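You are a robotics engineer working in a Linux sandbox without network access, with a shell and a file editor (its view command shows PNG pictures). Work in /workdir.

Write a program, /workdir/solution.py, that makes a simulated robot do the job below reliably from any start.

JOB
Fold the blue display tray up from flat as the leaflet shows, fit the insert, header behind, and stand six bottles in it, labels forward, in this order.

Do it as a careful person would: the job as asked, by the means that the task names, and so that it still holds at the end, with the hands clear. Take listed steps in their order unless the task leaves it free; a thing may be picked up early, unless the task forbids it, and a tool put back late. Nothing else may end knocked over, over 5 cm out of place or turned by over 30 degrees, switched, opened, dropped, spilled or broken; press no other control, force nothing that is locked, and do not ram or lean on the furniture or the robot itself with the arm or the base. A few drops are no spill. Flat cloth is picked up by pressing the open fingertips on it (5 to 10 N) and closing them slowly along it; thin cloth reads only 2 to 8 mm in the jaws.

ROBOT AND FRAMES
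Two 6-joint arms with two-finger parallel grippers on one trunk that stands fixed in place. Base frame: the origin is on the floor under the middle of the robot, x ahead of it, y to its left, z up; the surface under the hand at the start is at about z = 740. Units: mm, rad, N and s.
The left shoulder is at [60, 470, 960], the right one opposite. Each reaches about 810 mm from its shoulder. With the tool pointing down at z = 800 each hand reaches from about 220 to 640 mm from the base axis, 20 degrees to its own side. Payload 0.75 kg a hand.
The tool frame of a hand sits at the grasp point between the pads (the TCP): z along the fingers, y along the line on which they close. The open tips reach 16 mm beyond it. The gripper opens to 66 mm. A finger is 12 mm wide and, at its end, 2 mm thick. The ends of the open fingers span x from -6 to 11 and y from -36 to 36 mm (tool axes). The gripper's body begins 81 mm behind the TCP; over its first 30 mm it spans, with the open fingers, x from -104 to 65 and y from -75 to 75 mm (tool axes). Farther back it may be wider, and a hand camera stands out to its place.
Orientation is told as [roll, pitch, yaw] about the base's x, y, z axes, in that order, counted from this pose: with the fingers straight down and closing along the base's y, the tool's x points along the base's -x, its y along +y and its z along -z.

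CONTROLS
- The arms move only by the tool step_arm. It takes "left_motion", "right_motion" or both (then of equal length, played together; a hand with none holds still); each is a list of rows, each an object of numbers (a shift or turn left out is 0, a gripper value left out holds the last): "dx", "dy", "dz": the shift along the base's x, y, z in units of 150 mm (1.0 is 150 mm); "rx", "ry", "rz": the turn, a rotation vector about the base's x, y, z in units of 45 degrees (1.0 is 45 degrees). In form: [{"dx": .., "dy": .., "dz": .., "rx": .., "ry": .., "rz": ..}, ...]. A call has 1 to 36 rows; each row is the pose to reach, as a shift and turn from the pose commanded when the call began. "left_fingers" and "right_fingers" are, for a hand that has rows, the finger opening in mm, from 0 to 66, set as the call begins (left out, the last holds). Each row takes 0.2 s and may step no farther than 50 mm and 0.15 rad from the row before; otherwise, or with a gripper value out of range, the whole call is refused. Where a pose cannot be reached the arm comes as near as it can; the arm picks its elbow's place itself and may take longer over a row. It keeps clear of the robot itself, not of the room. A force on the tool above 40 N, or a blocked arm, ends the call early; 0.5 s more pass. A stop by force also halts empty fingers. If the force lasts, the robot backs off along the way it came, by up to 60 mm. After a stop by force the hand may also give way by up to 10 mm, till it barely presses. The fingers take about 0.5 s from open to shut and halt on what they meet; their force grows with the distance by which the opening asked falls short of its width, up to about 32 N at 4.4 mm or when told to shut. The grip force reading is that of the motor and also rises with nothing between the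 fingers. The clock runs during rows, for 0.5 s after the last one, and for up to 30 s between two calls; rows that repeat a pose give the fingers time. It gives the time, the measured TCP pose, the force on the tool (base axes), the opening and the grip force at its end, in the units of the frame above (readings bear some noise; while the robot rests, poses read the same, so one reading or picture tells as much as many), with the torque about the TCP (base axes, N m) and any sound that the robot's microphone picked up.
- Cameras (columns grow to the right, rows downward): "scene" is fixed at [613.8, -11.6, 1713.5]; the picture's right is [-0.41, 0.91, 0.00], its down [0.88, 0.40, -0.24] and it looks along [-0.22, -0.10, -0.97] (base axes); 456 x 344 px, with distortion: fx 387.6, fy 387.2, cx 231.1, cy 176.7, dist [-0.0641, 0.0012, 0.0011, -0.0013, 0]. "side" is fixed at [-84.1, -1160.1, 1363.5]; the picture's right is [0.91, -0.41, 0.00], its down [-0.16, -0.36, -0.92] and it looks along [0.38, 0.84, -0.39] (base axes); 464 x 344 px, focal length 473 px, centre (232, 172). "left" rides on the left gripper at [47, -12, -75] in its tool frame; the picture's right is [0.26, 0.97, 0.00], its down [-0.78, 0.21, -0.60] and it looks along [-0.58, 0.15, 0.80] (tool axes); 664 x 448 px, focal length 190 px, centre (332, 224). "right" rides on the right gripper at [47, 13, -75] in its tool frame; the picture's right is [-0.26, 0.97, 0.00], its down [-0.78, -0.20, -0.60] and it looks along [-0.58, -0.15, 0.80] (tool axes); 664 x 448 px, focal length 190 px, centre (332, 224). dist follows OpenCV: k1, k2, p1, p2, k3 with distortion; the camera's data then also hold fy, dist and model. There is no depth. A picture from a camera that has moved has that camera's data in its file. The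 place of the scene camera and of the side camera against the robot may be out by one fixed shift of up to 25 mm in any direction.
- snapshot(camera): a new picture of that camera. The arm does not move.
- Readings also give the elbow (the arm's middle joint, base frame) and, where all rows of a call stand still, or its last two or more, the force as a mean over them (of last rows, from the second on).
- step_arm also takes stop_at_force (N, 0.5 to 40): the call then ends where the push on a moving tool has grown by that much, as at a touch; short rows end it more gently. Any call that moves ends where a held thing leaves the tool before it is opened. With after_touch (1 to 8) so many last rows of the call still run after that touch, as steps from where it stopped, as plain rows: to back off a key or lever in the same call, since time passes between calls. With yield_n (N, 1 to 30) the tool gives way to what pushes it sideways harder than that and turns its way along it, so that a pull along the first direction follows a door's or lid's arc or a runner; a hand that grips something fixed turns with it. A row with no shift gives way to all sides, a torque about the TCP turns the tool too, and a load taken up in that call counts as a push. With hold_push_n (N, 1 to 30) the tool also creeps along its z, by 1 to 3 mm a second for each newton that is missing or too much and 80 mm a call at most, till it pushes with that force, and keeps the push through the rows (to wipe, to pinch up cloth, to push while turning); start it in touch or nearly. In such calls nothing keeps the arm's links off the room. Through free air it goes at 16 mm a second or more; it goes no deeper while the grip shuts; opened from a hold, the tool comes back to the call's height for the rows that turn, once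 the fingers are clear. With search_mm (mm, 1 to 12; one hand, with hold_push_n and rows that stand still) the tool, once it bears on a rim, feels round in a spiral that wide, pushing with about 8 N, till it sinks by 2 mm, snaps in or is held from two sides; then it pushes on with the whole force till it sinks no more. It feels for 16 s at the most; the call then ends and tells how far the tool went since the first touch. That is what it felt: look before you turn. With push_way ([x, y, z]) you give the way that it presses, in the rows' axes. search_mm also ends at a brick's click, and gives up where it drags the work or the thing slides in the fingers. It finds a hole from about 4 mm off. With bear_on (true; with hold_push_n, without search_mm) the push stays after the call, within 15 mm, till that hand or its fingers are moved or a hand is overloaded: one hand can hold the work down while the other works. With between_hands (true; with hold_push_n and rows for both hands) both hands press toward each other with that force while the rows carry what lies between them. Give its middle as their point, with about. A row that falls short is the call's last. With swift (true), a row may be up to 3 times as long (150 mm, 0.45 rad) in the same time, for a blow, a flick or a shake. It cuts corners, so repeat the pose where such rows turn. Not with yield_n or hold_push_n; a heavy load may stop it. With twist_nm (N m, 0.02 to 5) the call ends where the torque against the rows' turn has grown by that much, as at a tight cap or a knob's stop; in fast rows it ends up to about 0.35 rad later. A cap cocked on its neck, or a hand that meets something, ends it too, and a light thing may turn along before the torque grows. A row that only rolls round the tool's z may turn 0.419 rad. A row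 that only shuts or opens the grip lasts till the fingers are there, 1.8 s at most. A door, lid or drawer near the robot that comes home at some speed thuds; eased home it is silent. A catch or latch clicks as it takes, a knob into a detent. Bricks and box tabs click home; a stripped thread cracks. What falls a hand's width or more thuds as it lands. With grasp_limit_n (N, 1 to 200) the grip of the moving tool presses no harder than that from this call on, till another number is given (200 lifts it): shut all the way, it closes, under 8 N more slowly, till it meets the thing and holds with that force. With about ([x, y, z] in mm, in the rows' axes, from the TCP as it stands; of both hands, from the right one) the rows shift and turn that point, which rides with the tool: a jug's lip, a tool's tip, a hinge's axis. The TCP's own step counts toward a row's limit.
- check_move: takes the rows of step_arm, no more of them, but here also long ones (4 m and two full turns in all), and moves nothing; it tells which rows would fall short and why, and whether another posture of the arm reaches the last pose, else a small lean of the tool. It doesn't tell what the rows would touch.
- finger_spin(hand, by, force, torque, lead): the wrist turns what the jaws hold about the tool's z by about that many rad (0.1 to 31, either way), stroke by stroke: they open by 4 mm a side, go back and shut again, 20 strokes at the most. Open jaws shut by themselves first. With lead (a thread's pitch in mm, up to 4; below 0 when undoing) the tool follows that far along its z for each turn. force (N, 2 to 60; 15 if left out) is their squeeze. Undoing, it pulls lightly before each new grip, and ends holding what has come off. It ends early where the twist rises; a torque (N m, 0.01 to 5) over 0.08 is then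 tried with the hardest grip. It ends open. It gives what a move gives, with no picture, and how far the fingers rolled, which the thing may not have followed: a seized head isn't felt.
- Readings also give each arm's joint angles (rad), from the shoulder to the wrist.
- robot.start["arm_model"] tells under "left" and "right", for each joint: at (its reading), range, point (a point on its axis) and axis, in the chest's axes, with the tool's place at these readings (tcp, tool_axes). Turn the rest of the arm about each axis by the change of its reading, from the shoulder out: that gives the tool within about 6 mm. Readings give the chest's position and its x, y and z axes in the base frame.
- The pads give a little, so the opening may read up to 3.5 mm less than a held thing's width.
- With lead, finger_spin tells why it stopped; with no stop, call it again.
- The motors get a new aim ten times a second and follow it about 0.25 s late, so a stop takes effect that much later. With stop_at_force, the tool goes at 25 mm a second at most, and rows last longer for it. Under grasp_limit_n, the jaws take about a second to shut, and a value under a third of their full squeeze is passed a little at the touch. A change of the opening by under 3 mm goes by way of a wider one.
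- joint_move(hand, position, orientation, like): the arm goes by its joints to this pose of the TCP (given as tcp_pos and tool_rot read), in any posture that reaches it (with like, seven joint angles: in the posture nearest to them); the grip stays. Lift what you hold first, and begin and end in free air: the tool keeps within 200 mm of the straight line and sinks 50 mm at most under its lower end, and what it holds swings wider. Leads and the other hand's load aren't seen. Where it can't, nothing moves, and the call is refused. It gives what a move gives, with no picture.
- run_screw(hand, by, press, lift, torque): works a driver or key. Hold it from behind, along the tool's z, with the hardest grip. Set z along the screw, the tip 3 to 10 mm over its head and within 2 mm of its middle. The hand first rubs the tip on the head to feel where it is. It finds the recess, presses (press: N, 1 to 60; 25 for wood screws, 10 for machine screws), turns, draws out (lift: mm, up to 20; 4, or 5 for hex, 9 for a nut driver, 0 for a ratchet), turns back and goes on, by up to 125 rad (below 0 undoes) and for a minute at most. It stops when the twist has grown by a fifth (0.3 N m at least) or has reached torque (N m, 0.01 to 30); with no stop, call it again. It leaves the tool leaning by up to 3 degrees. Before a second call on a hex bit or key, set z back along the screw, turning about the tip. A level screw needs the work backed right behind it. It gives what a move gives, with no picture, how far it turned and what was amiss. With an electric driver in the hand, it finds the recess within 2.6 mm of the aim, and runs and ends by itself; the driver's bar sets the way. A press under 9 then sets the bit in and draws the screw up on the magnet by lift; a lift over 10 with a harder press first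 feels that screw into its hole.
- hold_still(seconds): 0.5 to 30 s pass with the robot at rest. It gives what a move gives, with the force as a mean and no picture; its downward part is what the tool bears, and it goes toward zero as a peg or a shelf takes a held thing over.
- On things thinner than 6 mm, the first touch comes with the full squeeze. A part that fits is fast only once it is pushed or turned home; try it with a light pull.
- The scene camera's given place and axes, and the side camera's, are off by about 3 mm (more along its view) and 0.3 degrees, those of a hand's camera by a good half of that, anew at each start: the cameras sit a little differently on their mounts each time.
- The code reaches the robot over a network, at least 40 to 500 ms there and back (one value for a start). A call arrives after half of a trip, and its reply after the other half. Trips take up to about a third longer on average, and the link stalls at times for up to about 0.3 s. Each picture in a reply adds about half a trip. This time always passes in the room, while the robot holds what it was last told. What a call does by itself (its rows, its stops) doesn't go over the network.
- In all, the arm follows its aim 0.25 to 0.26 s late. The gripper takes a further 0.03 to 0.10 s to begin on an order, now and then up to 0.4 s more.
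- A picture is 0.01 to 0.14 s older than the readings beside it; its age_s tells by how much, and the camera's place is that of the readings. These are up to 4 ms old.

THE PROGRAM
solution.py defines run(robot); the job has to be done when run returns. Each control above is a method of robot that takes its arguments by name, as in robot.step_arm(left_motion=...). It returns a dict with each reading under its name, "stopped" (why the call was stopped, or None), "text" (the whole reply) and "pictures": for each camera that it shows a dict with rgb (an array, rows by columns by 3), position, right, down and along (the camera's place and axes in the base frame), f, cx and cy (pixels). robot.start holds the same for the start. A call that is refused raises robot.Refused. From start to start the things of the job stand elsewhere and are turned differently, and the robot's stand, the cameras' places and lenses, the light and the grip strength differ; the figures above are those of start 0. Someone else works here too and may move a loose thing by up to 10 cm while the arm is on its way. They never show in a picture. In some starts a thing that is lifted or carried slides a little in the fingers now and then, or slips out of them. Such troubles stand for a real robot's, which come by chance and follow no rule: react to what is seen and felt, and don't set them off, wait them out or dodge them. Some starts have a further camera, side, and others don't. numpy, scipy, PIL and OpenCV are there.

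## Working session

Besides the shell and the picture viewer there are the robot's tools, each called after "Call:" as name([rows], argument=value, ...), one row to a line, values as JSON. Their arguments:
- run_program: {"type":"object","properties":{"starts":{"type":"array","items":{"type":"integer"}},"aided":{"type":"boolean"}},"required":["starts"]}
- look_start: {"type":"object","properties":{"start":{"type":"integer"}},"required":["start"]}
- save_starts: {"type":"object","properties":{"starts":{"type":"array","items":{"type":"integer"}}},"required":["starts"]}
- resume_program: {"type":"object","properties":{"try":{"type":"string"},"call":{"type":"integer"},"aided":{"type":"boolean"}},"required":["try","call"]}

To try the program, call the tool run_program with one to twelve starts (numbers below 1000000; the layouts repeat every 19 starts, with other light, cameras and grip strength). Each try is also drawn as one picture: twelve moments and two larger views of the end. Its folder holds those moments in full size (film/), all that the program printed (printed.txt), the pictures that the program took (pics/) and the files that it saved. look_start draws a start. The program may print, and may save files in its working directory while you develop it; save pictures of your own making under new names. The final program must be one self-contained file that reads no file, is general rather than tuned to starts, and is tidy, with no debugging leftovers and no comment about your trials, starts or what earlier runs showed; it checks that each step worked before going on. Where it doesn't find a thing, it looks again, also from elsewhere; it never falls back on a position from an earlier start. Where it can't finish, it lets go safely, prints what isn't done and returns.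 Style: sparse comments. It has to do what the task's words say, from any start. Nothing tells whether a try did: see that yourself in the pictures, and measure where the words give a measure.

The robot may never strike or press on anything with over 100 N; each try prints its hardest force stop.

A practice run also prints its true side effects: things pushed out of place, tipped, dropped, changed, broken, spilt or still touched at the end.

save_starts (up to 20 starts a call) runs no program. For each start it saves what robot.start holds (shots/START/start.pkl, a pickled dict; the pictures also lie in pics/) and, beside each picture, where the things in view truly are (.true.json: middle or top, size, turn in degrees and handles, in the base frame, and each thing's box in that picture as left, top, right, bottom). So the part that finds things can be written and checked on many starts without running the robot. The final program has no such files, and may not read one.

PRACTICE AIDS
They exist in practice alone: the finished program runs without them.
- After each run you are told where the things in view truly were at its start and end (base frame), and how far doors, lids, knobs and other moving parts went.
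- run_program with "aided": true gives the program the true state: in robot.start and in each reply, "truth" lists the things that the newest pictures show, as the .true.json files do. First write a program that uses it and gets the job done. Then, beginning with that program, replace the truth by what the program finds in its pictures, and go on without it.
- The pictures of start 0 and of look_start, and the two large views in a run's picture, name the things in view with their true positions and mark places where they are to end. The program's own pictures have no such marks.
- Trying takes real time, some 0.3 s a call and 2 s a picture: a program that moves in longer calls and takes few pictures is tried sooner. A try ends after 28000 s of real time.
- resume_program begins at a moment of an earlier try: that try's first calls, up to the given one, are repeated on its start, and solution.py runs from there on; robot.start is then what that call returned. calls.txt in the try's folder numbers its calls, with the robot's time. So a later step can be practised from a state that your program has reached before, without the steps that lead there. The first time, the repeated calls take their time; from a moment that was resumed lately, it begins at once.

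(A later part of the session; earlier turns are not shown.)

Call:
run_program(starts=[304,305,310,314,315,316,317,318,319,320,321,322])

```text
start 304: the program ran to its end; ended at 938 s after 524 calls; force stops 0; side effects: none; picture: runs/063_start304/film.png
truly, at the start (base frame, mm): blue display tray middle [449.0, -164.0, 741.0], turned -97.0 degrees; white display insert middle [513.0, -486.0, 802.0], turned -10.0 degrees; syrup bottle middle [333.0, 90.0, 788.0], turned -47.0 degrees; syrup bottle middle [307.0, 179.0, 788.0], turned -117.0 degrees; syrup bottle middle [365.0, 22.0, 788.0], turned -98.0 degrees; syrup bottle middle [389.0, 241.0, 788.0], turned -47.0 degrees; syrup bottle middle [461.0, 117.0, 788.0], turned -118.0 degrees; syrup bottle middle [585.0, 130.0, 788.0], turned -80.0 degrees; blue display tray left front ear middle [383.0, -41.0, 741.0], turned to -0.0 degrees (shut 90.0, open 0.0); blue display tray front wall middle [367.0, -154.0, 741.0], turned to -0.0 degrees (shut 90.0, open 0.0); blue display tray left inner wall middle [469.0, 0.0, 741.0], turned to -0.0 degrees (shut 90.0, open 0.0); blue display tray left wall top middle [466.0, -25.0, 741.0], turned to -0.0 degrees (shut 90.0, open 0.0); blue display tray right front ear middle [355.0, -267.0, 741.0], turned to -0.0 degrees (shut 90.0, open 0.0); blue display tray left outer wall middle [463.0, -51.0, 741.0], turned to 0.0 degrees (shut 90.0, open 0.0); blue display tray right outer wall middle [435.0, -278.0, 741.0], turned to 0.0 degrees (shut 90.0, open 0.0); blue display tray right wall top middle [431.0, -303.0, 741.0], turned to -0.0 degrees (shut 90.0, open 0.0)
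truly, at the end (base frame, mm): blue display tray middle [350.0, 38.0, 741.0], turned -90.0 degrees; white display insert middle [352.0, 40.0, 804.0], turned -89.0 degrees; syrup bottle middle [324.0, 40.0, 790.0], turned -89.0 degrees; syrup bottle middle [323.0, -16.0, 790.0], turned -90.0 degrees; syrup bottle middle [323.0, 93.0, 790.0], turned -88.0 degrees; syrup bottle middle [371.0, -13.0, 790.0], turned -88.0 degrees; syrup bottle middle [371.0, 39.0, 790.0], turned -88.0 degrees; syrup bottle middle [371.0, 93.0, 790.0], turned -89.0 degrees
truly, parts that move: blue display tray left front ear turns from 90 (shut) to 0 (open) degrees: -0 at the start, -6.3 to 144.2 on the way, 89.5 at the end; blue display tray front wall turns from 90 (shut) to 0 (open) degrees: -0 at the start, -0 to 143.2 on the way, 88.3 at the end; blue display tray left inner wall turns from 90 (shut) to 0 (open) degrees: -0 at the start, -0 to 106.9 on the way, 91.3 at the end; blue display tray left wall top turns from 90 (shut) to 0 (open) degrees: -0 at the start, -0 to 104.1 on the way, 88.6 at the end; blue display tray right front ear turns from 90 (shut) to 0 (open) degrees: -0 at the start, -6.3 to 144.7 on the way, 89.5 at the end; blue display tray left outer wall turns from 90 (shut) to 0 (open) degrees: 0 at the start, -0.4 to 90.6 on the way, 89.4 at the end; blue display tray right outer wall turns from 90 (shut) to 0 (open) degrees: 0 at the start, 0 to 90.6 on the way, 89.4 at the end; blue display tray right wall top turns from 90 (shut) to 0 (open) degrees: -0 at the start, -0 to 104 on the way, 88.6 at the end
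Done.

start 305: the program ran to its end; ended at 1370 s after 637 calls; force stops 0; side effects: none; picture: runs/063_start305/film.png
truly, at the start (base frame, mm): blue display tray middle [447.0, -122.0, 741.0], turned -140.0 degrees; white display insert middle [419.0, -531.0, 802.0], turned -169.0 degrees; syrup bottle middle [362.0, 156.0, 788.0], turned -33.0 degrees; syrup bottle middle [283.0, 243.0, 788.0], turned 30.0 degrees; syrup bottle middle [585.0, 173.0, 788.0], turned -69.0 degrees; syrup bottle middle [390.0, 253.0, 788.0], turned -1.0 degrees; syrup bottle middle [575.0, 79.0, 788.0], turned -123.0 degrees; syrup bottle middle [553.0, 294.0, 788.0], turned -173.0 degrees; blue display tray right front ear middle [308.0, -134.0, 741.0], turned to -0.0 degrees (shut 90.0, open 0.0); blue display tray front wall middle [394.0, -59.0, 741.0], turned to -0.0 degrees (shut 90.0, open 0.0); blue display tray right outer wall middle [359.0, -196.0, 741.0], turned to 0.0 degrees (shut 90.0, open 0.0); blue display tray right wall top middle [340.0, -212.0, 741.0], turned to -0.0 degrees (shut 90.0, open 0.0); blue display tray right inner wall middle [320.0, -229.0, 741.0], turned to -0.0 degrees (shut 90.0, open 0.0); blue display tray right back ear middle [412.0, -257.0, 741.0], turned to -0.0 degrees (shut 90.0, open 0.0); blue display tray left front ear middle [481.0, 13.0, 741.0], turned to -0.0 degrees (shut 90.0, open 0.0); blue display tray back wall middle [500.0, -184.0, 741.0], turned to -0.0 degrees (shut 90.0, open 0.0)
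truly, at the end (base frame, mm): blue display tray middle [347.0, 38.0, 741.0], turned -89.0 degrees; white display insert middle [348.0, 37.0, 804.0], turned -89.0 degrees; syrup bottle middle [367.0, 37.0, 790.0], turned -88.0 degrees; syrup bottle middle [320.0, -18.0, 790.0], turned -89.0 degrees; syrup bottle middle [318.0, 92.0, 790.0], turned -91.0 degrees; syrup bottle middle [367.0, -16.0, 790.0], turned -91.0 degrees; syrup bottle middle [320.0, 36.0, 790.0], turned -90.0 degrees; syrup bottle middle [367.0, 91.0, 790.0], turned -89.0 degrees
truly, parts that move: blue display tray right front ear turns from 90 (shut) to 0 (open) degrees: -0 at the start, -7.8 to 146.5 on the way, 89.5 at the end; blue display tray front wall turns from 90 (shut) to 0 (open) degrees: -0 at the start, -0 to 144.8 on the way, 88.1 at the end; blue display tray right outer wall turns from 90 (shut) to 0 (open) degrees: 0 at the start, 0 to 90.6 on the way, 89.4 at the end; blue display tray right wall top turns from 90 (shut) to 0 (open) degrees: -0 at the start, -0 to 104.3 on the way, 88.6 at the end; blue display tray right inner wall turns from 90 (shut) to 0 (open) degrees: -0 at the start, -0 to 107.5 on the way, 91.7 at the end; blue display tray right back ear turns from 90 (shut) to 0 (open) degrees: -0 at the start, -9.5 to 145.6 on the way, 89.5 at the end; blue display tray left front ear turns from 90 (shut) to 0 (open) degrees: -0 at the start, -7.8 to 145 on the way, 89.5 at the end; blue display tray back wall turns from 90 (shut) to 0 (open) degrees: -0 at the start, -0 to 145.7 on the way, 86.2 at the end
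bottle 6: a bottle does not go into its hole
Done.

start 310: the program ran to its end; ended at 1177 s after 613 calls; force stops 0; side effects: none; picture: runs/063_start310/film.png
truly, at the start (base frame, mm): blue display tray middle [395.0, -131.0, 741.0], turned -122.0 degrees; white display insert middle [357.0, -467.0, 802.0], turned 94.0 degrees; syrup bottle middle [311.0, 117.0, 788.0], turned -64.0 degrees; syrup bottle middle [231.0, 97.0, 788.0], turned -177.0 degrees; syrup bottle middle [372.0, 114.0, 788.0], turned -106.0 degrees; syrup bottle middle [349.0, 200.0, 788.0], turned 14.0 degrees; syrup bottle middle [485.0, 79.0, 788.0], turned -55.0 degrees; syrup bottle middle [476.0, 243.0, 788.0], turned 151.0 degrees; blue display tray front wall middle [325.0, -88.0, 741.0], turned to -0.0 degrees (shut 90.0, open 0.0); blue display tray right front ear middle [266.0, -185.0, 741.0], turned to 0.0 degrees (shut 90.0, open 0.0); blue display tray right outer wall middle [334.0, -228.0, 741.0], turned to 0.0 degrees (shut 90.0, open 0.0); blue display tray left front ear middle [386.0, 8.0, 741.0], turned to -0.0 degrees (shut 90.0, open 0.0); blue display tray right wall top middle [320.0, -250.0, 741.0], turned to -0.0 degrees (shut 90.0, open 0.0); blue display tray back wall middle [464.0, -174.0, 741.0], turned to -0.0 degrees (shut 90.0, open 0.0); blue display tray left outer wall middle [455.0, -34.0, 741.0], turned to 0.0 degrees (shut 90.0, open 0.0); blue display tray right inner wall middle [307.0, -272.0, 741.0], turned to -0.0 degrees (shut 90.0, open 0.0)
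truly, at the end (base frame, mm): blue display tray middle [357.0, 34.0, 741.0], turned -89.0 degrees; white display insert middle [359.0, 32.0, 804.0], turned -89.0 degrees; syrup bottle middle [331.0, -23.0, 790.0], turned -88.0 degrees; syrup bottle middle [378.0, 87.0, 790.0], turned -88.0 degrees; syrup bottle middle [378.0, 33.0, 790.0], turned -90.0 degrees; syrup bottle middle [379.0, -22.0, 790.0], turned -89.0 degrees; syrup bottle middle [330.0, 86.0, 790.0], turned -86.0 degrees; syrup bottle middle [331.0, 31.0, 790.0], turned -88.0 degrees
truly, parts that move: blue display tray front wall turns from 90 (shut) to 0 (open) degrees: -0 at the start, -0 to 144.7 on the way, 88.2 at the end; blue display tray right front ear turns from 90 (shut) to 0 (open) degrees: 0 at the start, -7.6 to 146.4 on the way, 89.5 at the end; blue display tray right outer wall turns from 90 (shut) to 0 (open) degrees: 0 at the start, 0 to 90.6 on the way, 89.4 at the end; blue display tray left front ear turns from 90 (shut) to 0 (open) degrees: -0 at the start, -7.5 to 145.8 on the way, 89.5 at the end; blue display tray right wall top turns from 90 (shut) to 0 (open) degrees: -0 at the start, -0 to 103.9 on the way, 88.8 at the end; blue display tray back wall turns from 90 (shut) to 0 (open) degrees: -0 at the start, -0 to 145.9 on the way, 86.2 at the end; blue display tray left outer wall turns from 90 (shut) to 0 (open) degrees: 0 at the start, -0.3 to 90.6 on the way, 89.4 at the end; blue display tray right inner wall turns from 90 (shut) to 0 (open) degrees: -0 at the start, -0 to 106.7 on the way, 91.5 at the end
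Done.

start 314: the program ran to its end; ended at 1104 s after 550 calls; force stops 0; side effects: none; picture: runs/063_start314/film.png
truly, at the start (base frame, mm): blue display tray middle [438.0, -109.0, 741.0], turned -111.0 degrees; white display insert middle [441.0, -447.0, 802.0], turned -150.0 degrees; syrup bottle middle [292.0, 138.0, 788.0], turned -22.0 degrees; syrup bottle middle [350.0, 244.0, 788.0], turned -131.0 degrees; syrup bottle middle [388.0, 167.0, 788.0], turned -113.0 degrees; syrup bottle middle [418.0, 264.0, 788.0], turned 3.0 degrees; syrup bottle middle [565.0, 118.0, 788.0], turned -139.0 degrees; syrup bottle middle [521.0, 235.0, 788.0], turned -43.0 degrees; blue display tray front wall middle [361.0, -80.0, 741.0], turned to -0.0 degrees (shut 90.0, open 0.0); blue display tray right front ear middle [322.0, -187.0, 741.0], turned to 0.0 degrees (shut 90.0, open 0.0); blue display tray left front ear middle [402.0, 26.0, 741.0], turned to -0.0 degrees (shut 90.0, open 0.0); blue display tray right outer wall middle [398.0, -216.0, 741.0], turned to 0.0 degrees (shut 90.0, open 0.0); blue display tray left inner wall middle [496.0, 46.0, 741.0], turned to -0.0 degrees (shut 90.0, open 0.0); blue display tray right wall top middle [388.0, -240.0, 741.0], turned to -0.0 degrees (shut 90.0, open 0.0); blue display tray left wall top middle [487.0, 23.0, 741.0], turned to -0.0 degrees (shut 90.0, open 0.0); blue display tray left outer wall middle [478.0, -2.0, 741.0], turned to 0.0 degrees (shut 90.0, open 0.0)
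truly, at the end (base frame, mm): blue display tray middle [361.0, 39.0, 741.0], turned -88.0 degrees; white display insert middle [363.0, 39.0, 804.0], turned -88.0 degrees; syrup bottle middle [381.0, 94.0, 790.0], turned -87.0 degrees; syrup bottle middle [335.0, -16.0, 790.0], turned -86.0 degrees; syrup bottle middle [384.0, -16.0, 790.0], turned -87.0 degrees; syrup bottle middle [381.0, 40.0, 790.0], turned -85.0 degrees; syrup bottle middle [333.0, 92.0, 790.0], turned -85.0 degrees; syrup bottle middle [335.0, 37.0, 790.0], turned -87.0 degrees
truly, parts that move: blue display tray front wall turns from 90 (shut) to 0 (open) degrees: -0 at the start, -0 to 144.6 on the way, 88 at the end; blue display tray right front ear turns from 90 (shut) to 0 (open) degrees: 0 at the start, -7.5 to 146.5 on the way, 89.5 at the end; blue display tray left front ear turns from 90 (shut) to 0 (open) degrees: -0 at the start, -7.4 to 145.3 on the way, 89.5 at the end; blue display tray right outer wall turns from 90 (shut) to 0 (open) degrees: 0 at the start, 0 to 90.6 on the way, 89.4 at the end; blue display tray left inner wall turns from 90 (shut) to 0 (open) degrees: -0 at the start, -0 to 108.4 on the way, 91.8 at the end; blue display tray right wall top turns from 90 (shut) to 0 (open) degrees: -0 at the start, -0 to 104.2 on the way, 88 at the end; blue display tray left wall top turns from 90 (shut) to 0 (open) degrees: -0 at the start, -0.1 to 104.2 on the way, 88 at the end; blue display tray left outer wall turns from 90 (shut) to 0 (open) degrees: 0 at the start, 0 to 90.6 on the way, 89.4 at the end
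Done.

start 315: the program ran to its end; ended at 1251 s after 570 calls; force stops 0; side effects: none; picture: runs/063_start315/film.png
truly, at the start (base frame, mm): blue display tray middle [449.0, -71.0, 741.0], turned 74.0 degrees; white display insert middle [485.0, -386.0, 802.0], turned -136.0 degrees; syrup bottle middle [332.0, 179.0, 788.0], turned 122.0 degrees; syrup bottle middle [329.0, 117.0, 788.0], turned -176.0 degrees; syrup bottle middle [395.0, 173.0, 788.0], turned -13.0 degrees; syrup bottle middle [465.0, 309.0, 788.0], turned -105.0 degrees; syrup bottle middle [565.0, 154.0, 788.0], turned 177.0 degrees; syrup bottle middle [544.0, 257.0, 788.0], turned 164.0 degrees; blue display tray back wall middle [370.0, -48.0, 741.0], turned to -0.0 degrees (shut 90.0, open 0.0); blue display tray left back ear middle [340.0, -158.0, 741.0], turned to 0.0 degrees (shut 90.0, open 0.0); blue display tray right back ear middle [403.0, 61.0, 741.0], turned to -0.0 degrees (shut 90.0, open 0.0); blue display tray left outer wall middle [417.0, -181.0, 741.0], turned to 0.0 degrees (shut 90.0, open 0.0); blue display tray left wall top middle [410.0, -206.0, 741.0], turned to -0.0 degrees (shut 90.0, open 0.0); blue display tray left inner wall middle [403.0, -230.0, 741.0], turned to -0.0 degrees (shut 90.0, open 0.0); blue display tray right outer wall middle [481.0, 39.0, 741.0], turned to 0.0 degrees (shut 90.0, open 0.0); blue display tray right wall top middle [488.0, 64.0, 741.0], turned to -0.0 degrees (shut 90.0, open 0.0)
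truly, at the end (base frame, mm): blue display tray middle [350.0, 43.0, 741.0], turned -89.0 degrees; white display insert middle [352.0, 42.0, 804.0], turned -89.0 degrees; syrup bottle middle [371.0, 44.0, 790.0], turned -86.0 degrees; syrup bottle middle [323.0, 43.0, 790.0], turned -86.0 degrees; syrup bottle middle [372.0, -12.0, 790.0], turned -89.0 degrees; syrup bottle middle [323.0, -12.0, 790.0], turned -88.0 degrees; syrup bottle middle [321.0, 95.0, 790.0], turned -87.0 degrees; syrup bottle middle [371.0, 97.0, 790.0], turned -88.0 degrees
truly, parts that move: blue display tray back wall turns from 90 (shut) to 0 (open) degrees: -0 at the start, -0 to 144.8 on the way, 88.3 at the end; blue display tray left back ear turns from 90 (shut) to 0 (open) degrees: 0 at the start, -7.9 to 146.2 on the way, 89.5 at the end; blue display tray right back ear turns from 90 (shut) to 0 (open) degrees: -0 at the start, -7.9 to 145.5 on the way, 89.5 at the end; blue display tray left outer wall turns from 90 (shut) to 0 (open) degrees: 0 at the start, 0 to 90.6 on the way, 89.4 at the end; blue display tray left wall top turns from 90 (shut) to 0 (open) degrees: -0 at the start, -0 to 104.2 on the way, 88.8 at the end; blue display tray left inner wall turns from 90 (shut) to 0 (open) degrees: -0 at the start, -0 to 107.3 on the way, 91.4 at the end; blue display tray right outer wall turns from 90 (shut) to 0 (open) degrees: 0 at the start, -0.4 to 90.6 on the way, 89.4 at the end; blue display tray right wall top turns from 90 (shut) to 0 (open) degrees: -0 at the start, -0.1 to 103.9 on the way, 88.1 at the end
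Done.

start 316: the program ran to its end; ended at 1243 s after 596 calls; force stops 0; side effects: none; picture: runs/063_start316/film.png
truly, at the start (base frame, mm): blue display tray middle [460.0, -162.0, 741.0], turned -126.0 degrees; white display insert middle [427.0, -621.0, 802.0], turned 96.0 degrees; syrup bottle middle [319.0, -29.0, 788.0], turned -25.0 degrees; syrup bottle middle [340.0, 86.0, 788.0], turned -7.0 degrees; syrup bottle middle [452.0, 78.0, 788.0], turned -89.0 degrees; syrup bottle middle [485.0, 181.0, 788.0], turned 11.0 degrees; syrup bottle middle [535.0, 68.0, 788.0], turned -117.0 degrees; syrup bottle middle [409.0, 151.0, 788.0], turned 80.0 degrees; blue display tray right front ear middle [328.0, -207.0, 741.0], turned to 0.0 degrees (shut 90.0, open 0.0); blue display tray right outer wall middle [392.0, -255.0, 741.0], turned to 0.0 degrees (shut 90.0, open 0.0); blue display tray right wall top middle [377.0, -276.0, 741.0], turned to -0.0 degrees (shut 90.0, open 0.0); blue display tray right inner wall middle [362.0, -296.0, 741.0], turned to -0.0 degrees (shut 90.0, open 0.0); blue display tray front wall middle [394.0, -114.0, 741.0], turned to -0.0 degrees (shut 90.0, open 0.0); blue display tray right back ear middle [458.0, -302.0, 741.0], turned to 0.0 degrees (shut 90.0, open 0.0); blue display tray back wall middle [526.0, -211.0, 741.0], turned to -0.0 degrees (shut 90.0, open 0.0); grey closure tray middle [455.0, 890.0, 746.0], turned -90.0 degrees
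truly, at the end (base frame, mm): blue display tray middle [351.0, 44.0, 741.0], turned -91.0 degrees; white display insert middle [352.0, 45.0, 804.0], turned -91.0 degrees; syrup bottle middle [323.0, 100.0, 790.0], turned -91.0 degrees; syrup bottle middle [322.0, -10.0, 790.0], turned -88.0 degrees; syrup bottle middle [370.0, -9.0, 790.0], turned -91.0 degrees; syrup bottle middle [323.0, 46.0, 790.0], turned -91.0 degrees; syrup bottle middle [371.0, 98.0, 790.0], turned -88.0 degrees; syrup bottle middle [370.0, 45.0, 790.0], turned -89.0 degrees
truly, parts that move: blue display tray right front ear turns from 90 (shut) to 0 (open) degrees: 0 at the start, -7.4 to 145.9 on the way, 89.5 at the end; blue display tray right outer wall turns from 90 (shut) to 0 (open) degrees: 0 at the start, 0 to 90.6 on the way, 89.4 at the end; blue display tray right wall top turns from 90 (shut) to 0 (open) degrees: -0 at the start, -0 to 104.4 on the way, 89.9 at the end; blue display tray right inner wall turns from 90 (shut) to 0 (open) degrees: -0 at the start, -0 to 107.8 on the way, 90.4 at the end; blue display tray front wall turns from 90 (shut) to 0 (open) degrees: -0 at the start, -0 to 144.6 on the way, 88.3 at the end; blue display tray right back ear turns from 90 (shut) to 0 (open) degrees: 0 at the start, -8.3 to 145.2 on the way, 89.5 at the end; blue display tray back wall turns from 90 (shut) to 0 (open) degrees: -0 at the start, -0 to 145.1 on the way, 87.3 at the end; blue display tray left front ear turns from 90 (shut) to 0 (open) degrees: -0 at the start, -7.4 to 145.3 on the way, 89.5 at the end
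Done.

start 317: the program ran to its end; ended at 1464 s after 715 calls; force stops 0; side effects: none; picture: runs/063_start317/film.png
truly, at the start (base frame, mm): blue display tray middle [417.0, -132.0, 741.0], turned 124.0 degrees; white display insert middle [397.0, -450.0, 802.0], turned 60.0 degrees; syrup bottle middle [381.0, 111.0, 788.0], turned -40.0 degrees; syrup bottle middle [379.0, 272.0, 788.0], turned -171.0 degrees; syrup bottle middle [519.0, 83.0, 788.0], turned -57.0 degrees; syrup bottle middle [310.0, 175.0, 788.0], turned 131.0 degrees; syrup bottle middle [523.0, 191.0, 788.0], turned -95.0 degrees; syrup bottle middle [404.0, 191.0, 788.0], turned -156.0 degrees; blue display tray right inner wall middle [325.0, 6.0, 741.0], turned to -0.0 degrees (shut 90.0, open 0.0); blue display tray right wall top middle [339.0, -15.0, 741.0], turned to -0.0 degrees (shut 90.0, open 0.0); blue display tray right front ear middle [421.0, 7.0, 741.0], turned to -0.0 degrees (shut 90.0, open 0.0); blue display tray right outer wall middle [354.0, -37.0, 741.0], turned to 0.0 degrees (shut 90.0, open 0.0); blue display tray back wall middle [349.0, -178.0, 741.0], turned to -0.0 degrees (shut 90.0, open 0.0); blue display tray right back ear middle [287.0, -82.0, 741.0], turned to -0.0 degrees (shut 90.0, open 0.0); blue display tray front wall middle [486.0, -86.0, 741.0], turned to -0.0 degrees (shut 90.0, open 0.0); blue display tray left back ear middle [414.0, -271.0, 741.0], turned to 0.0 degrees (shut 90.0, open 0.0)
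truly, at the end (base frame, mm): blue display tray middle [352.0, 30.0, 741.0], turned -90.0 degrees; white display insert middle [354.0, 31.0, 804.0], turned -90.0 degrees; syrup bottle middle [373.0, 85.0, 790.0], turned -87.0 degrees; syrup bottle middle [373.0, -23.0, 790.0], turned -88.0 degrees; syrup bottle middle [326.0, 85.0, 790.0], turned -95.0 degrees; syrup bottle middle [325.0, -22.0, 790.0], turned -87.0 degrees; syrup bottle middle [326.0, 32.0, 790.0], turned -88.0 degrees; syrup bottle middle [374.0, 31.0, 790.0], turned -89.0 degrees
truly, parts that move: blue display tray right inner wall turns from 90 (shut) to 0 (open) degrees: -0 at the start, -0.1 to 105.9 on the way, 90.5 at the end; blue display tray right wall top turns from 90 (shut) to 0 (open) degrees: -0 at the start, -0.1 to 101.2 on the way, 89 at the end; blue display tray right front ear turns from 90 (shut) to 0 (open) degrees: -0 at the start, -8.4 to 146.7 on the way, 89.5 at the end; blue display tray right outer wall turns from 90 (shut) to 0 (open) degrees: 0 at the start, -0.2 to 89.7 on the way, 89.4 at the end; blue display tray back wall turns from 90 (shut) to 0 (open) degrees: -0 at the start, -0 to 144 on the way, 88.4 at the end; blue display tray right back ear turns from 90 (shut) to 0 (open) degrees: -0 at the start, -6.5 to 145.6 on the way, 89.5 at the end; blue display tray front wall turns from 90 (shut) to 0 (open) degrees: -0 at the start, -0 to 145.1 on the way, 87.7 at the end; blue display tray left back ear turns from 90 (shut) to 0 (open) degrees: 0 at the start, -6.5 to 146 on the way, 89.5 at the end
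the left end: the left end sprang open
bottle 6: stopped in row 12 (left hand): the held thing left the tool; the commanded pose is now the measured one
Done.

start 318: the program ran to its end; ended at 1378 s after 645 calls; force stops 0; side effects: none; picture: runs/063_start318/film.png
truly, at the start (base frame, mm): blue display tray middle [439.0, -56.0, 741.0], turned -115.0 degrees; white display insert middle [540.0, -396.0, 802.0], turned 130.0 degrees; syrup bottle middle [290.0, 155.0, 788.0], turned -66.0 degrees; syrup bottle middle [350.0, 264.0, 788.0], turned 179.0 degrees; syrup bottle middle [352.0, 103.0, 788.0], turned -77.0 degrees; syrup bottle middle [412.0, 233.0, 788.0], turned 1.0 degrees; syrup bottle middle [597.0, 103.0, 788.0], turned -80.0 degrees; syrup bottle middle [634.0, 232.0, 788.0], turned 172.0 degrees; blue display tray left front ear middle [414.0, 81.0, 741.0], turned to -0.0 degrees (shut 90.0, open 0.0); blue display tray left inner wall middle [508.0, 94.0, 741.0], turned to -0.0 degrees (shut 90.0, open 0.0); blue display tray left wall top middle [498.0, 71.0, 741.0], turned to -0.0 degrees (shut 90.0, open 0.0); blue display tray left outer wall middle [487.0, 48.0, 741.0], turned to 0.0 degrees (shut 90.0, open 0.0); blue display tray right front ear middle [318.0, -126.0, 741.0], turned to 0.0 degrees (shut 90.0, open 0.0); blue display tray front wall middle [364.0, -22.0, 741.0], turned to -0.0 degrees (shut 90.0, open 0.0); blue display tray right outer wall middle [391.0, -160.0, 741.0], turned to 0.0 degrees (shut 90.0, open 0.0); blue display tray right wall top middle [380.0, -184.0, 741.0], turned to -0.0 degrees (shut 90.0, open 0.0)
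truly, at the end (base frame, mm): blue display tray middle [352.0, 37.0, 741.0], turned -91.0 degrees; white display insert middle [352.0, 37.0, 804.0], turned -92.0 degrees; syrup bottle middle [370.0, -17.0, 790.0], turned -90.0 degrees; syrup bottle middle [323.0, -17.0, 790.0], turned -91.0 degrees; syrup bottle middle [323.0, 38.0, 790.0], turned -91.0 degrees; syrup bottle middle [370.0, 36.0, 790.0], turned -91.0 degrees; syrup bottle middle [372.0, 90.0, 790.0], turned -89.0 degrees; syrup bottle middle [325.0, 92.0, 790.0], turned -88.0 degrees
truly, parts that move: blue display tray left front ear turns from 90 (shut) to 0 (open) degrees: -0 at the start, -8.2 to 144.6 on the way, 89.5 at the end; blue display tray left inner wall turns from 90 (shut) to 0 (open) degrees: -0 at the start, -0.1 to 107.9 on the way, 91.3 at the end; blue display tray left wall top turns from 90 (shut) to 0 (open) degrees: -0 at the start, -0.1 to 104.5 on the way, 88.3 at the end; blue display tray left outer wall turns from 90 (shut) to 0 (open) degrees: 0 at the start, -0.2 to 90.6 on the way, 89.4 at the end; blue display tray right front ear turns from 90 (shut) to 0 (open) degrees: 0 at the start, -8.2 to 145.9 on the way, 89.5 at the end; blue display tray front wall turns from 90 (shut) to 0 (open) degrees: -0 at the start, -0 to 145 on the way, 88.3 at the end; blue display tray right outer wall turns from 90 (shut) to 0 (open) degrees: 0 at the start, 0 to 90.6 on the way, 89.4 at the end; blue display tray right wall top turns from 90 (shut) to 0 (open) degrees: -0 at the start, -0 to 104.2 on the way, 90.4 at the end
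Done.

start 319: the program ran to its end; ended at 1133 s after 566 calls; force stops 0; side effects: none; picture: runs/063_start319/film.png
truly, at the start (base frame, mm): blue display tray middle [452.0, -167.0, 741.0], turned -81.0 degrees; white display insert middle [442.0, -568.0, 802.0], turned -62.0 degrees; syrup bottle middle [297.0, -21.0, 788.0], turned -52.0 degrees; syrup bottle middle [320.0, 59.0, 788.0], turned -122.0 degrees; syrup bottle middle [443.0, 51.0, 788.0], turned -88.0 degrees; syrup bottle middle [456.0, 192.0, 788.0], turned 18.0 degrees; syrup bottle middle [408.0, 118.0, 788.0], turned -137.0 degrees; syrup bottle middle [620.0, 109.0, 788.0], turned -168.0 degrees; blue display tray right front ear middle [391.0, -292.0, 741.0], turned to 0.0 degrees (shut 90.0, open 0.0); blue display tray right outer wall middle [470.0, -280.0, 741.0], turned to 0.0 degrees (shut 90.0, open 0.0); blue display tray right wall top middle [475.0, -305.0, 741.0], turned to -0.0 degrees (shut 90.0, open 0.0); blue display tray front wall middle [371.0, -180.0, 741.0], turned to -0.0 degrees (shut 90.0, open 0.0); blue display tray right inner wall middle [479.0, -330.0, 741.0], turned to -0.0 degrees (shut 90.0, open 0.0); blue display tray right back ear middle [550.0, -266.0, 741.0], turned to 0.0 degrees (shut 90.0, open 0.0); blue display tray back wall middle [533.0, -153.0, 741.0], turned to -0.0 degrees (shut 90.0, open 0.0); blue display tray left front ear middle [354.0, -68.0, 741.0], turned to -0.0 degrees (shut 90.0, open 0.0)
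truly, at the end (base frame, mm): blue display tray middle [351.0, 37.0, 741.0], turned -90.0 degrees; white display insert middle [353.0, 37.0, 804.0], turned -90.0 degrees; syrup bottle middle [372.0, 92.0, 790.0], turned -87.0 degrees; syrup bottle middle [325.0, -18.0, 790.0], turned -90.0 degrees; syrup bottle middle [324.0, 36.0, 790.0], turned -91.0 degrees; syrup bottle middle [373.0, 37.0, 790.0], turned -89.0 degrees; syrup bottle middle [373.0, -17.0, 790.0], turned -89.0 degrees; syrup bottle middle [324.0, 90.0, 790.0], turned -90.0 degrees
truly, parts that move: blue display tray right front ear turns from 90 (shut) to 0 (open) degrees: 0 at the start, -6.4 to 145.4 on the way, 89.5 at the end; blue display tray right outer wall turns from 90 (shut) to 0 (open) degrees: 0 at the start, 0 to 90.6 on the way, 89.4 at the end; blue display tray right wall top turns from 90 (shut) to 0 (open) degrees: -0 at the start, -0.2 to 103.9 on the way, 88.1 at the end; blue display tray front wall turns from 90 (shut) to 0 (open) degrees: -0 at the start, -0 to 143.7 on the way, 87.8 at the end; blue display tray right inner wall turns from 90 (shut) to 0 (open) degrees: -0 at the start, -0.1 to 108.6 on the way, 92.3 at the end; blue display tray right back ear turns from 90 (shut) to 0 (open) degrees: 0 at the start, -10.1 to 145.8 on the way, 89.5 at the end; blue display tray back wall turns from 90 (shut) to 0 (open) degrees: -0 at the start, -0 to 145.9 on the way, 86.2 at the end; blue display tray left front ear turns from 90 (shut) to 0 (open) degrees: -0 at the start, -6.4 to 145.7 on the way, 89.5 at the end
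the insert: the insert is not where it was
Done.

start 320: the program ran to its end; ended at 1014 s after 533 calls; force stops 0; side effects: none; picture: runs/063_start320/film.png
truly, at the start (base frame, mm): blue display tray middle [386.0, -89.0, 741.0], turned -63.0 degrees; white display insert middle [519.0, -393.0, 802.0], turned 1.0 degrees; syrup bottle middle [334.0, 193.0, 788.0], turned -135.0 degrees; syrup bottle middle [281.0, 299.0, 788.0], turned 177.0 degrees; syrup bottle middle [402.0, 213.0, 788.0], turned -86.0 degrees; syrup bottle middle [401.0, 314.0, 788.0], turned 137.0 degrees; syrup bottle middle [514.0, 203.0, 788.0], turned -143.0 degrees; syrup bottle middle [507.0, 274.0, 788.0], turned -151.0 degrees; blue display tray front wall middle [312.0, -126.0, 741.0], turned to -0.0 degrees (shut 90.0, open 0.0); blue display tray left front ear middle [263.0, -24.0, 741.0], turned to -0.0 degrees (shut 90.0, open 0.0); blue display tray left outer wall middle [334.0, 13.0, 741.0], turned to 0.0 degrees (shut 90.0, open 0.0); blue display tray back wall middle [459.0, -53.0, 741.0], turned to -0.0 degrees (shut 90.0, open 0.0); blue display tray left wall top middle [323.0, 36.0, 741.0], turned to -0.0 degrees (shut 90.0, open 0.0); blue display tray right front ear middle [365.0, -227.0, 741.0], turned to 0.0 degrees (shut 90.0, open 0.0); blue display tray right outer wall middle [437.0, -192.0, 741.0], turned to 0.0 degrees (shut 90.0, open 0.0); blue display tray left inner wall middle [311.0, 59.0, 741.0], turned to -0.0 degrees (shut 90.0, open 0.0)
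truly, at the end (base frame, mm): blue display tray middle [349.0, 41.0, 741.0], turned -89.0 degrees; white display insert middle [350.0, 42.0, 804.0], turned -90.0 degrees; syrup bottle middle [322.0, 42.0, 790.0], turned -88.0 degrees; syrup bottle middle [322.0, -11.0, 790.0], turned -87.0 degrees; syrup bottle middle [368.0, 95.0, 790.0], turned -90.0 degrees; syrup bottle middle [369.0, -12.0, 790.0], turned -89.0 degrees; syrup bottle middle [321.0, 95.0, 790.0], turned -90.0 degrees; syrup bottle middle [370.0, 42.0, 790.0], turned -90.0 degrees
truly, parts that move: blue display tray front wall turns from 90 (shut) to 0 (open) degrees: -0 at the start, -0 to 144.5 on the way, 88.2 at the end; blue display tray left front ear turns from 90 (shut) to 0 (open) degrees: -0 at the start, -7.3 to 144.9 on the way, 89.5 at the end; blue display tray left outer wall turns from 90 (shut) to 0 (open) degrees: 0 at the start, 0 to 90.6 on the way, 89.4 at the end; blue display tray back wall turns from 90 (shut) to 0 (open) degrees: -0 at the start, -0 to 146.1 on the way, 86.4 at the end; blue display tray left wall top turns from 90 (shut) to 0 (open) degrees: -0 at the start, -0.1 to 103.7 on the way, 88.5 at the end; blue display tray right front ear turns from 90 (shut) to 0 (open) degrees: 0 at the start, -7.3 to 145.9 on the way, 89.5 at the end; blue display tray right outer wall turns from 90 (shut) to 0 (open) degrees: 0 at the start, 0 to 90.6 on the way, 89.4 at the end; blue display tray left inner wall turns from 90 (shut) to 0 (open) degrees: -0 at the start, -0 to 107.2 on the way, 91.3 at the end
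Done.

start 321: the program ran to its end; ended at 2200 s after 985 calls; force stops 0; side effects: none; picture: runs/063_start321/film.png
truly, at the start (base frame, mm): blue display tray middle [403.0, -126.0, 741.0], turned 127.0 degrees; white display insert middle [406.0, -449.0, 802.0], turned 14.0 degrees; syrup bottle middle [503.0, 106.0, 788.0], turned -24.0 degrees; syrup bottle middle [302.0, 221.0, 788.0], turned 63.0 degrees; syrup bottle middle [396.0, 151.0, 788.0], turned -152.0 degrees; syrup bottle middle [373.0, 231.0, 788.0], turned -30.0 degrees; syrup bottle middle [591.0, 171.0, 788.0], turned -86.0 degrees; syrup bottle middle [514.0, 171.0, 788.0], turned -166.0 degrees; blue display tray back wall middle [337.0, -175.0, 741.0], turned to -0.0 degrees (shut 90.0, open 0.0); blue display tray right back ear middle [270.0, -83.0, 741.0], turned to -0.0 degrees (shut 90.0, open 0.0); blue display tray right outer wall middle [334.0, -34.0, 741.0], turned to 0.0 degrees (shut 90.0, open 0.0); blue display tray right wall top middle [319.0, -13.0, 741.0], turned to -0.0 degrees (shut 90.0, open 0.0); blue display tray right inner wall middle [304.0, 7.0, 741.0], turned to -0.0 degrees (shut 90.0, open 0.0); blue display tray front wall middle [469.0, -76.0, 741.0], turned to -0.0 degrees (shut 90.0, open 0.0); blue display tray right front ear middle [399.0, 14.0, 741.0], turned to -0.0 degrees (shut 90.0, open 0.0); blue display tray left back ear middle [407.0, -265.0, 741.0], turned to 0.0 degrees (shut 90.0, open 0.0)
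truly, at the end (base frame, mm): blue display tray middle [357.0, 43.0, 741.0], turned -92.0 degrees; white display insert middle [358.0, 44.0, 804.0], turned -91.0 degrees; syrup bottle middle [561.0, 324.0, 788.0], turned -25.0 degrees; syrup bottle middle [328.0, -13.0, 791.0], turned -86.0 degrees; syrup bottle middle [377.0, 44.0, 790.0], turned -93.0 degrees; syrup bottle middle [376.0, -9.0, 790.0], turned -97.0 degrees; syrup bottle middle [621.0, 323.0, 788.0], turned -86.0 degrees; syrup bottle middle [334.0, 28.0, 797.0], turned -57.0 degrees
truly, parts that move: blue display tray back wall turns from 90 (shut) to 0 (open) degrees: -0 at the start, -0 to 144 on the way, 88.6 at the end; blue display tray right back ear turns from 90 (shut) to 0 (open) degrees: -0 at the start, -6.5 to 145 on the way, 89.5 at the end; blue display tray right outer wall turns from 90 (shut) to 0 (open) degrees: 0 at the start, 0 to 90.6 on the way, 89.4 at the end; blue display tray right wall top turns from 90 (shut) to 0 (open) degrees: -0 at the start, -0.1 to 104 on the way, 87.7 at the end; blue display tray right inner wall turns from 90 (shut) to 0 (open) degrees: -0 at the start, -0.1 to 108.4 on the way, 91.9 at the end; blue display tray front wall turns from 90 (shut) to 0 (open) degrees: -0 at the start, -0 to 145.7 on the way, 86.2 at the end; blue display tray right front ear turns from 90 (shut) to 0 (open) degrees: -0 at the start, -9.7 to 146.7 on the way, 89.5 at the end; blue display tray left back ear turns from 90 (shut) to 0 (open) degrees: 0 at the start, -6.5 to 145.8 on the way, 89.5 at the end
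bottle 4: stopped in row 3 (left hand): the held thing left the tool; the commanded pose is now the measured one
bottle 4: the left arm cannot reach [458.  -5. 908.]
bottle 4: the left arm cannot reach [460.  -2. 909.]
bottle 4: only 3 of 3 bottles were found
bottle 4: only 2 of 3 bottles were found
bottle 4: the left arm cannot reach [456.   2. 908.]
bottle 4: only 2 of 3 bottles were found
bottle 4: only 2 of 3 bottles were found
Not done: bottle 4, bottle 5, bottle 6, taking the hand away

start 322: the program ran to its end; ended at 1084 s after 571 calls; force stops 0; side effects: none; picture: runs/063_start322/film.png
truly, at the start (base frame, mm): blue display tray middle [463.0, -83.0, 741.0], turned -119.0 degrees; white display insert middle [674.0, -340.0, 802.0], turned 25.0 degrees; syrup bottle middle [390.0, 133.0, 788.0], turned -84.0 degrees; syrup bottle middle [336.0, 218.0, 788.0], turned 42.0 degrees; syrup bottle middle [464.0, 224.0, 788.0], turned -104.0 degrees; syrup bottle middle [467.0, 339.0, 788.0], turned -17.0 degrees; syrup bottle middle [569.0, 216.0, 788.0], turned -150.0 degrees; syrup bottle middle [593.0, 327.0, 788.0], turned 50.0 degrees; blue display tray right front ear middle [337.0, -143.0, 741.0], turned to -0.0 degrees (shut 90.0, open 0.0); blue display tray front wall middle [391.0, -43.0, 741.0], turned to -0.0 degrees (shut 90.0, open 0.0); blue display tray right outer wall middle [407.0, -183.0, 741.0], turned to 0.0 degrees (shut 90.0, open 0.0); blue display tray right wall top middle [395.0, -206.0, 741.0], turned to -0.0 degrees (shut 90.0, open 0.0); blue display tray right inner wall middle [382.0, -228.0, 741.0], turned to -0.0 degrees (shut 90.0, open 0.0); blue display tray right back ear middle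 [478.0, -222.0, 741.0], turned to -0.0 degrees (shut 90.0, open 0.0); blue display tray left front ear middle [448.0, 55.0, 741.0], turned to -0.0 degrees (shut 90.0, open 0.0); blue display tray back wall middle [535.0, -123.0, 741.0], turned to -0.0 degrees (shut 90.0, open 0.0)
truly, at the end (base frame, mm): blue display tray middle [353.0, 44.0, 741.0], turned -89.0 degrees; white display insert middle [355.0, 43.0, 804.0], turned -89.0 degrees; syrup bottle middle [327.0, 42.0, 790.0], turned -89.0 degrees; syrup bottle middle [327.0, -10.0, 790.0], turned -87.0 degrees; syrup bottle middle [375.0, -11.0, 790.0], turned -88.0 degrees; syrup bottle middle [374.0, 43.0, 790.0], turned -90.0 degrees; syrup bottle middle [326.0, 95.0, 790.0], turned -89.0 degrees; syrup bottle middle [372.0, 98.0, 790.0], turned -87.0 degrees
truly, parts that move: blue display tray right front ear turns from 90 (shut) to 0 (open) degrees: -0 at the start, -7.9 to 145.6 on the way, 89.5 at the end; blue display tray front wall turns from 90 (shut) to 0 (open) degrees: -0 at the start, -0 to 144.8 on the way, 89.2 at the end; blue display tray right outer wall turns from 90 (shut) to 0 (open) degrees: 0 at the start, 0 to 90.6 on the way, 89.4 at the end; blue display tray right wall top turns from 90 (shut) to 0 (open) degrees: -0 at the start, -0 to 104.2 on the way, 89.2 at the end; blue display tray right inner wall turns from 90 (shut) to 0 (open) degrees: -0 at the start, -0 to 107.3 on the way, 91.2 at the end; blue display tray right back ear turns from 90 (shut) to 0 (open) degrees: -0 at the start, -9.3 to 145.3 on the way, 89.5 at the end; blue display tray left front ear turns from 90 (shut) to 0 (open) degrees: -0 at the start, -7.9 to 144.7 on the way, 89.5 at the end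; blue display tray back wall turns from 90 (shut) to 0 (open) degrees: -0 at the start, -0 to 145.6 on the way, 86.1 at the end
Done.
```

```bash
cd /workdir; cmp solution.py dev/solution_063.py && echo same; ls runs/063_start321 runs/063_start321/film; ls runs/063_start321/pics | tail -70 | tr '\n' ' '; grep -n "left the tool" runs/063_start321/calls.txt | cut -c1-250
```

```text
same
runs/063_start321:
calls.txt
film
film.png
pics
printed.txt
solution.py

runs/063_start321/film:
00_0s.png
01_75s.png
02_162s.png
03_379s.png
04_657s.png
05_900s.png
06_1123s.png
07_1423s.png
08_1672s.png
09_1887s.png
10_2047s.png
11_2200s.png
928_left.json 928_left.png 930_left.json 930_left.png 932_left.json 932_left.png 934_left.json 934_left.png 936_left.json 936_left.png 938_left.json 938_left.png 940_left.json 940_left.png 942_left.json 942_left.png 944_scene.json 944_scene.png 946_left.json 946_left.png 948_left.json 948_left.png 950_left.json 950_left.png 952_left.json 952_left.png 954_left.json 954_left.png 956_left.json 956_left.png 958_left.json 958_left.png 960_left.json 960_left.png 964_left.json 964_left.png 966_left.json 966_left.png 968_scene.json 968_scene.png 970_left.json 970_left.png 972_left.json 972_left.png 974_left.json 974_left.png 976_left.json 976_left.png 978_left.json 978_left.png 980_left.json 980_left.png 982_left.json 982_left.png 984_left.json 984_left.png 986_scene.json 986_scene.png 988_left.json 988_left.png 990_left.json 990_left.png 992_left.json 992_left.png 994_left.json 994_left.png 996_left.json 996_left.png 998_left.json 998_left.png 
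```

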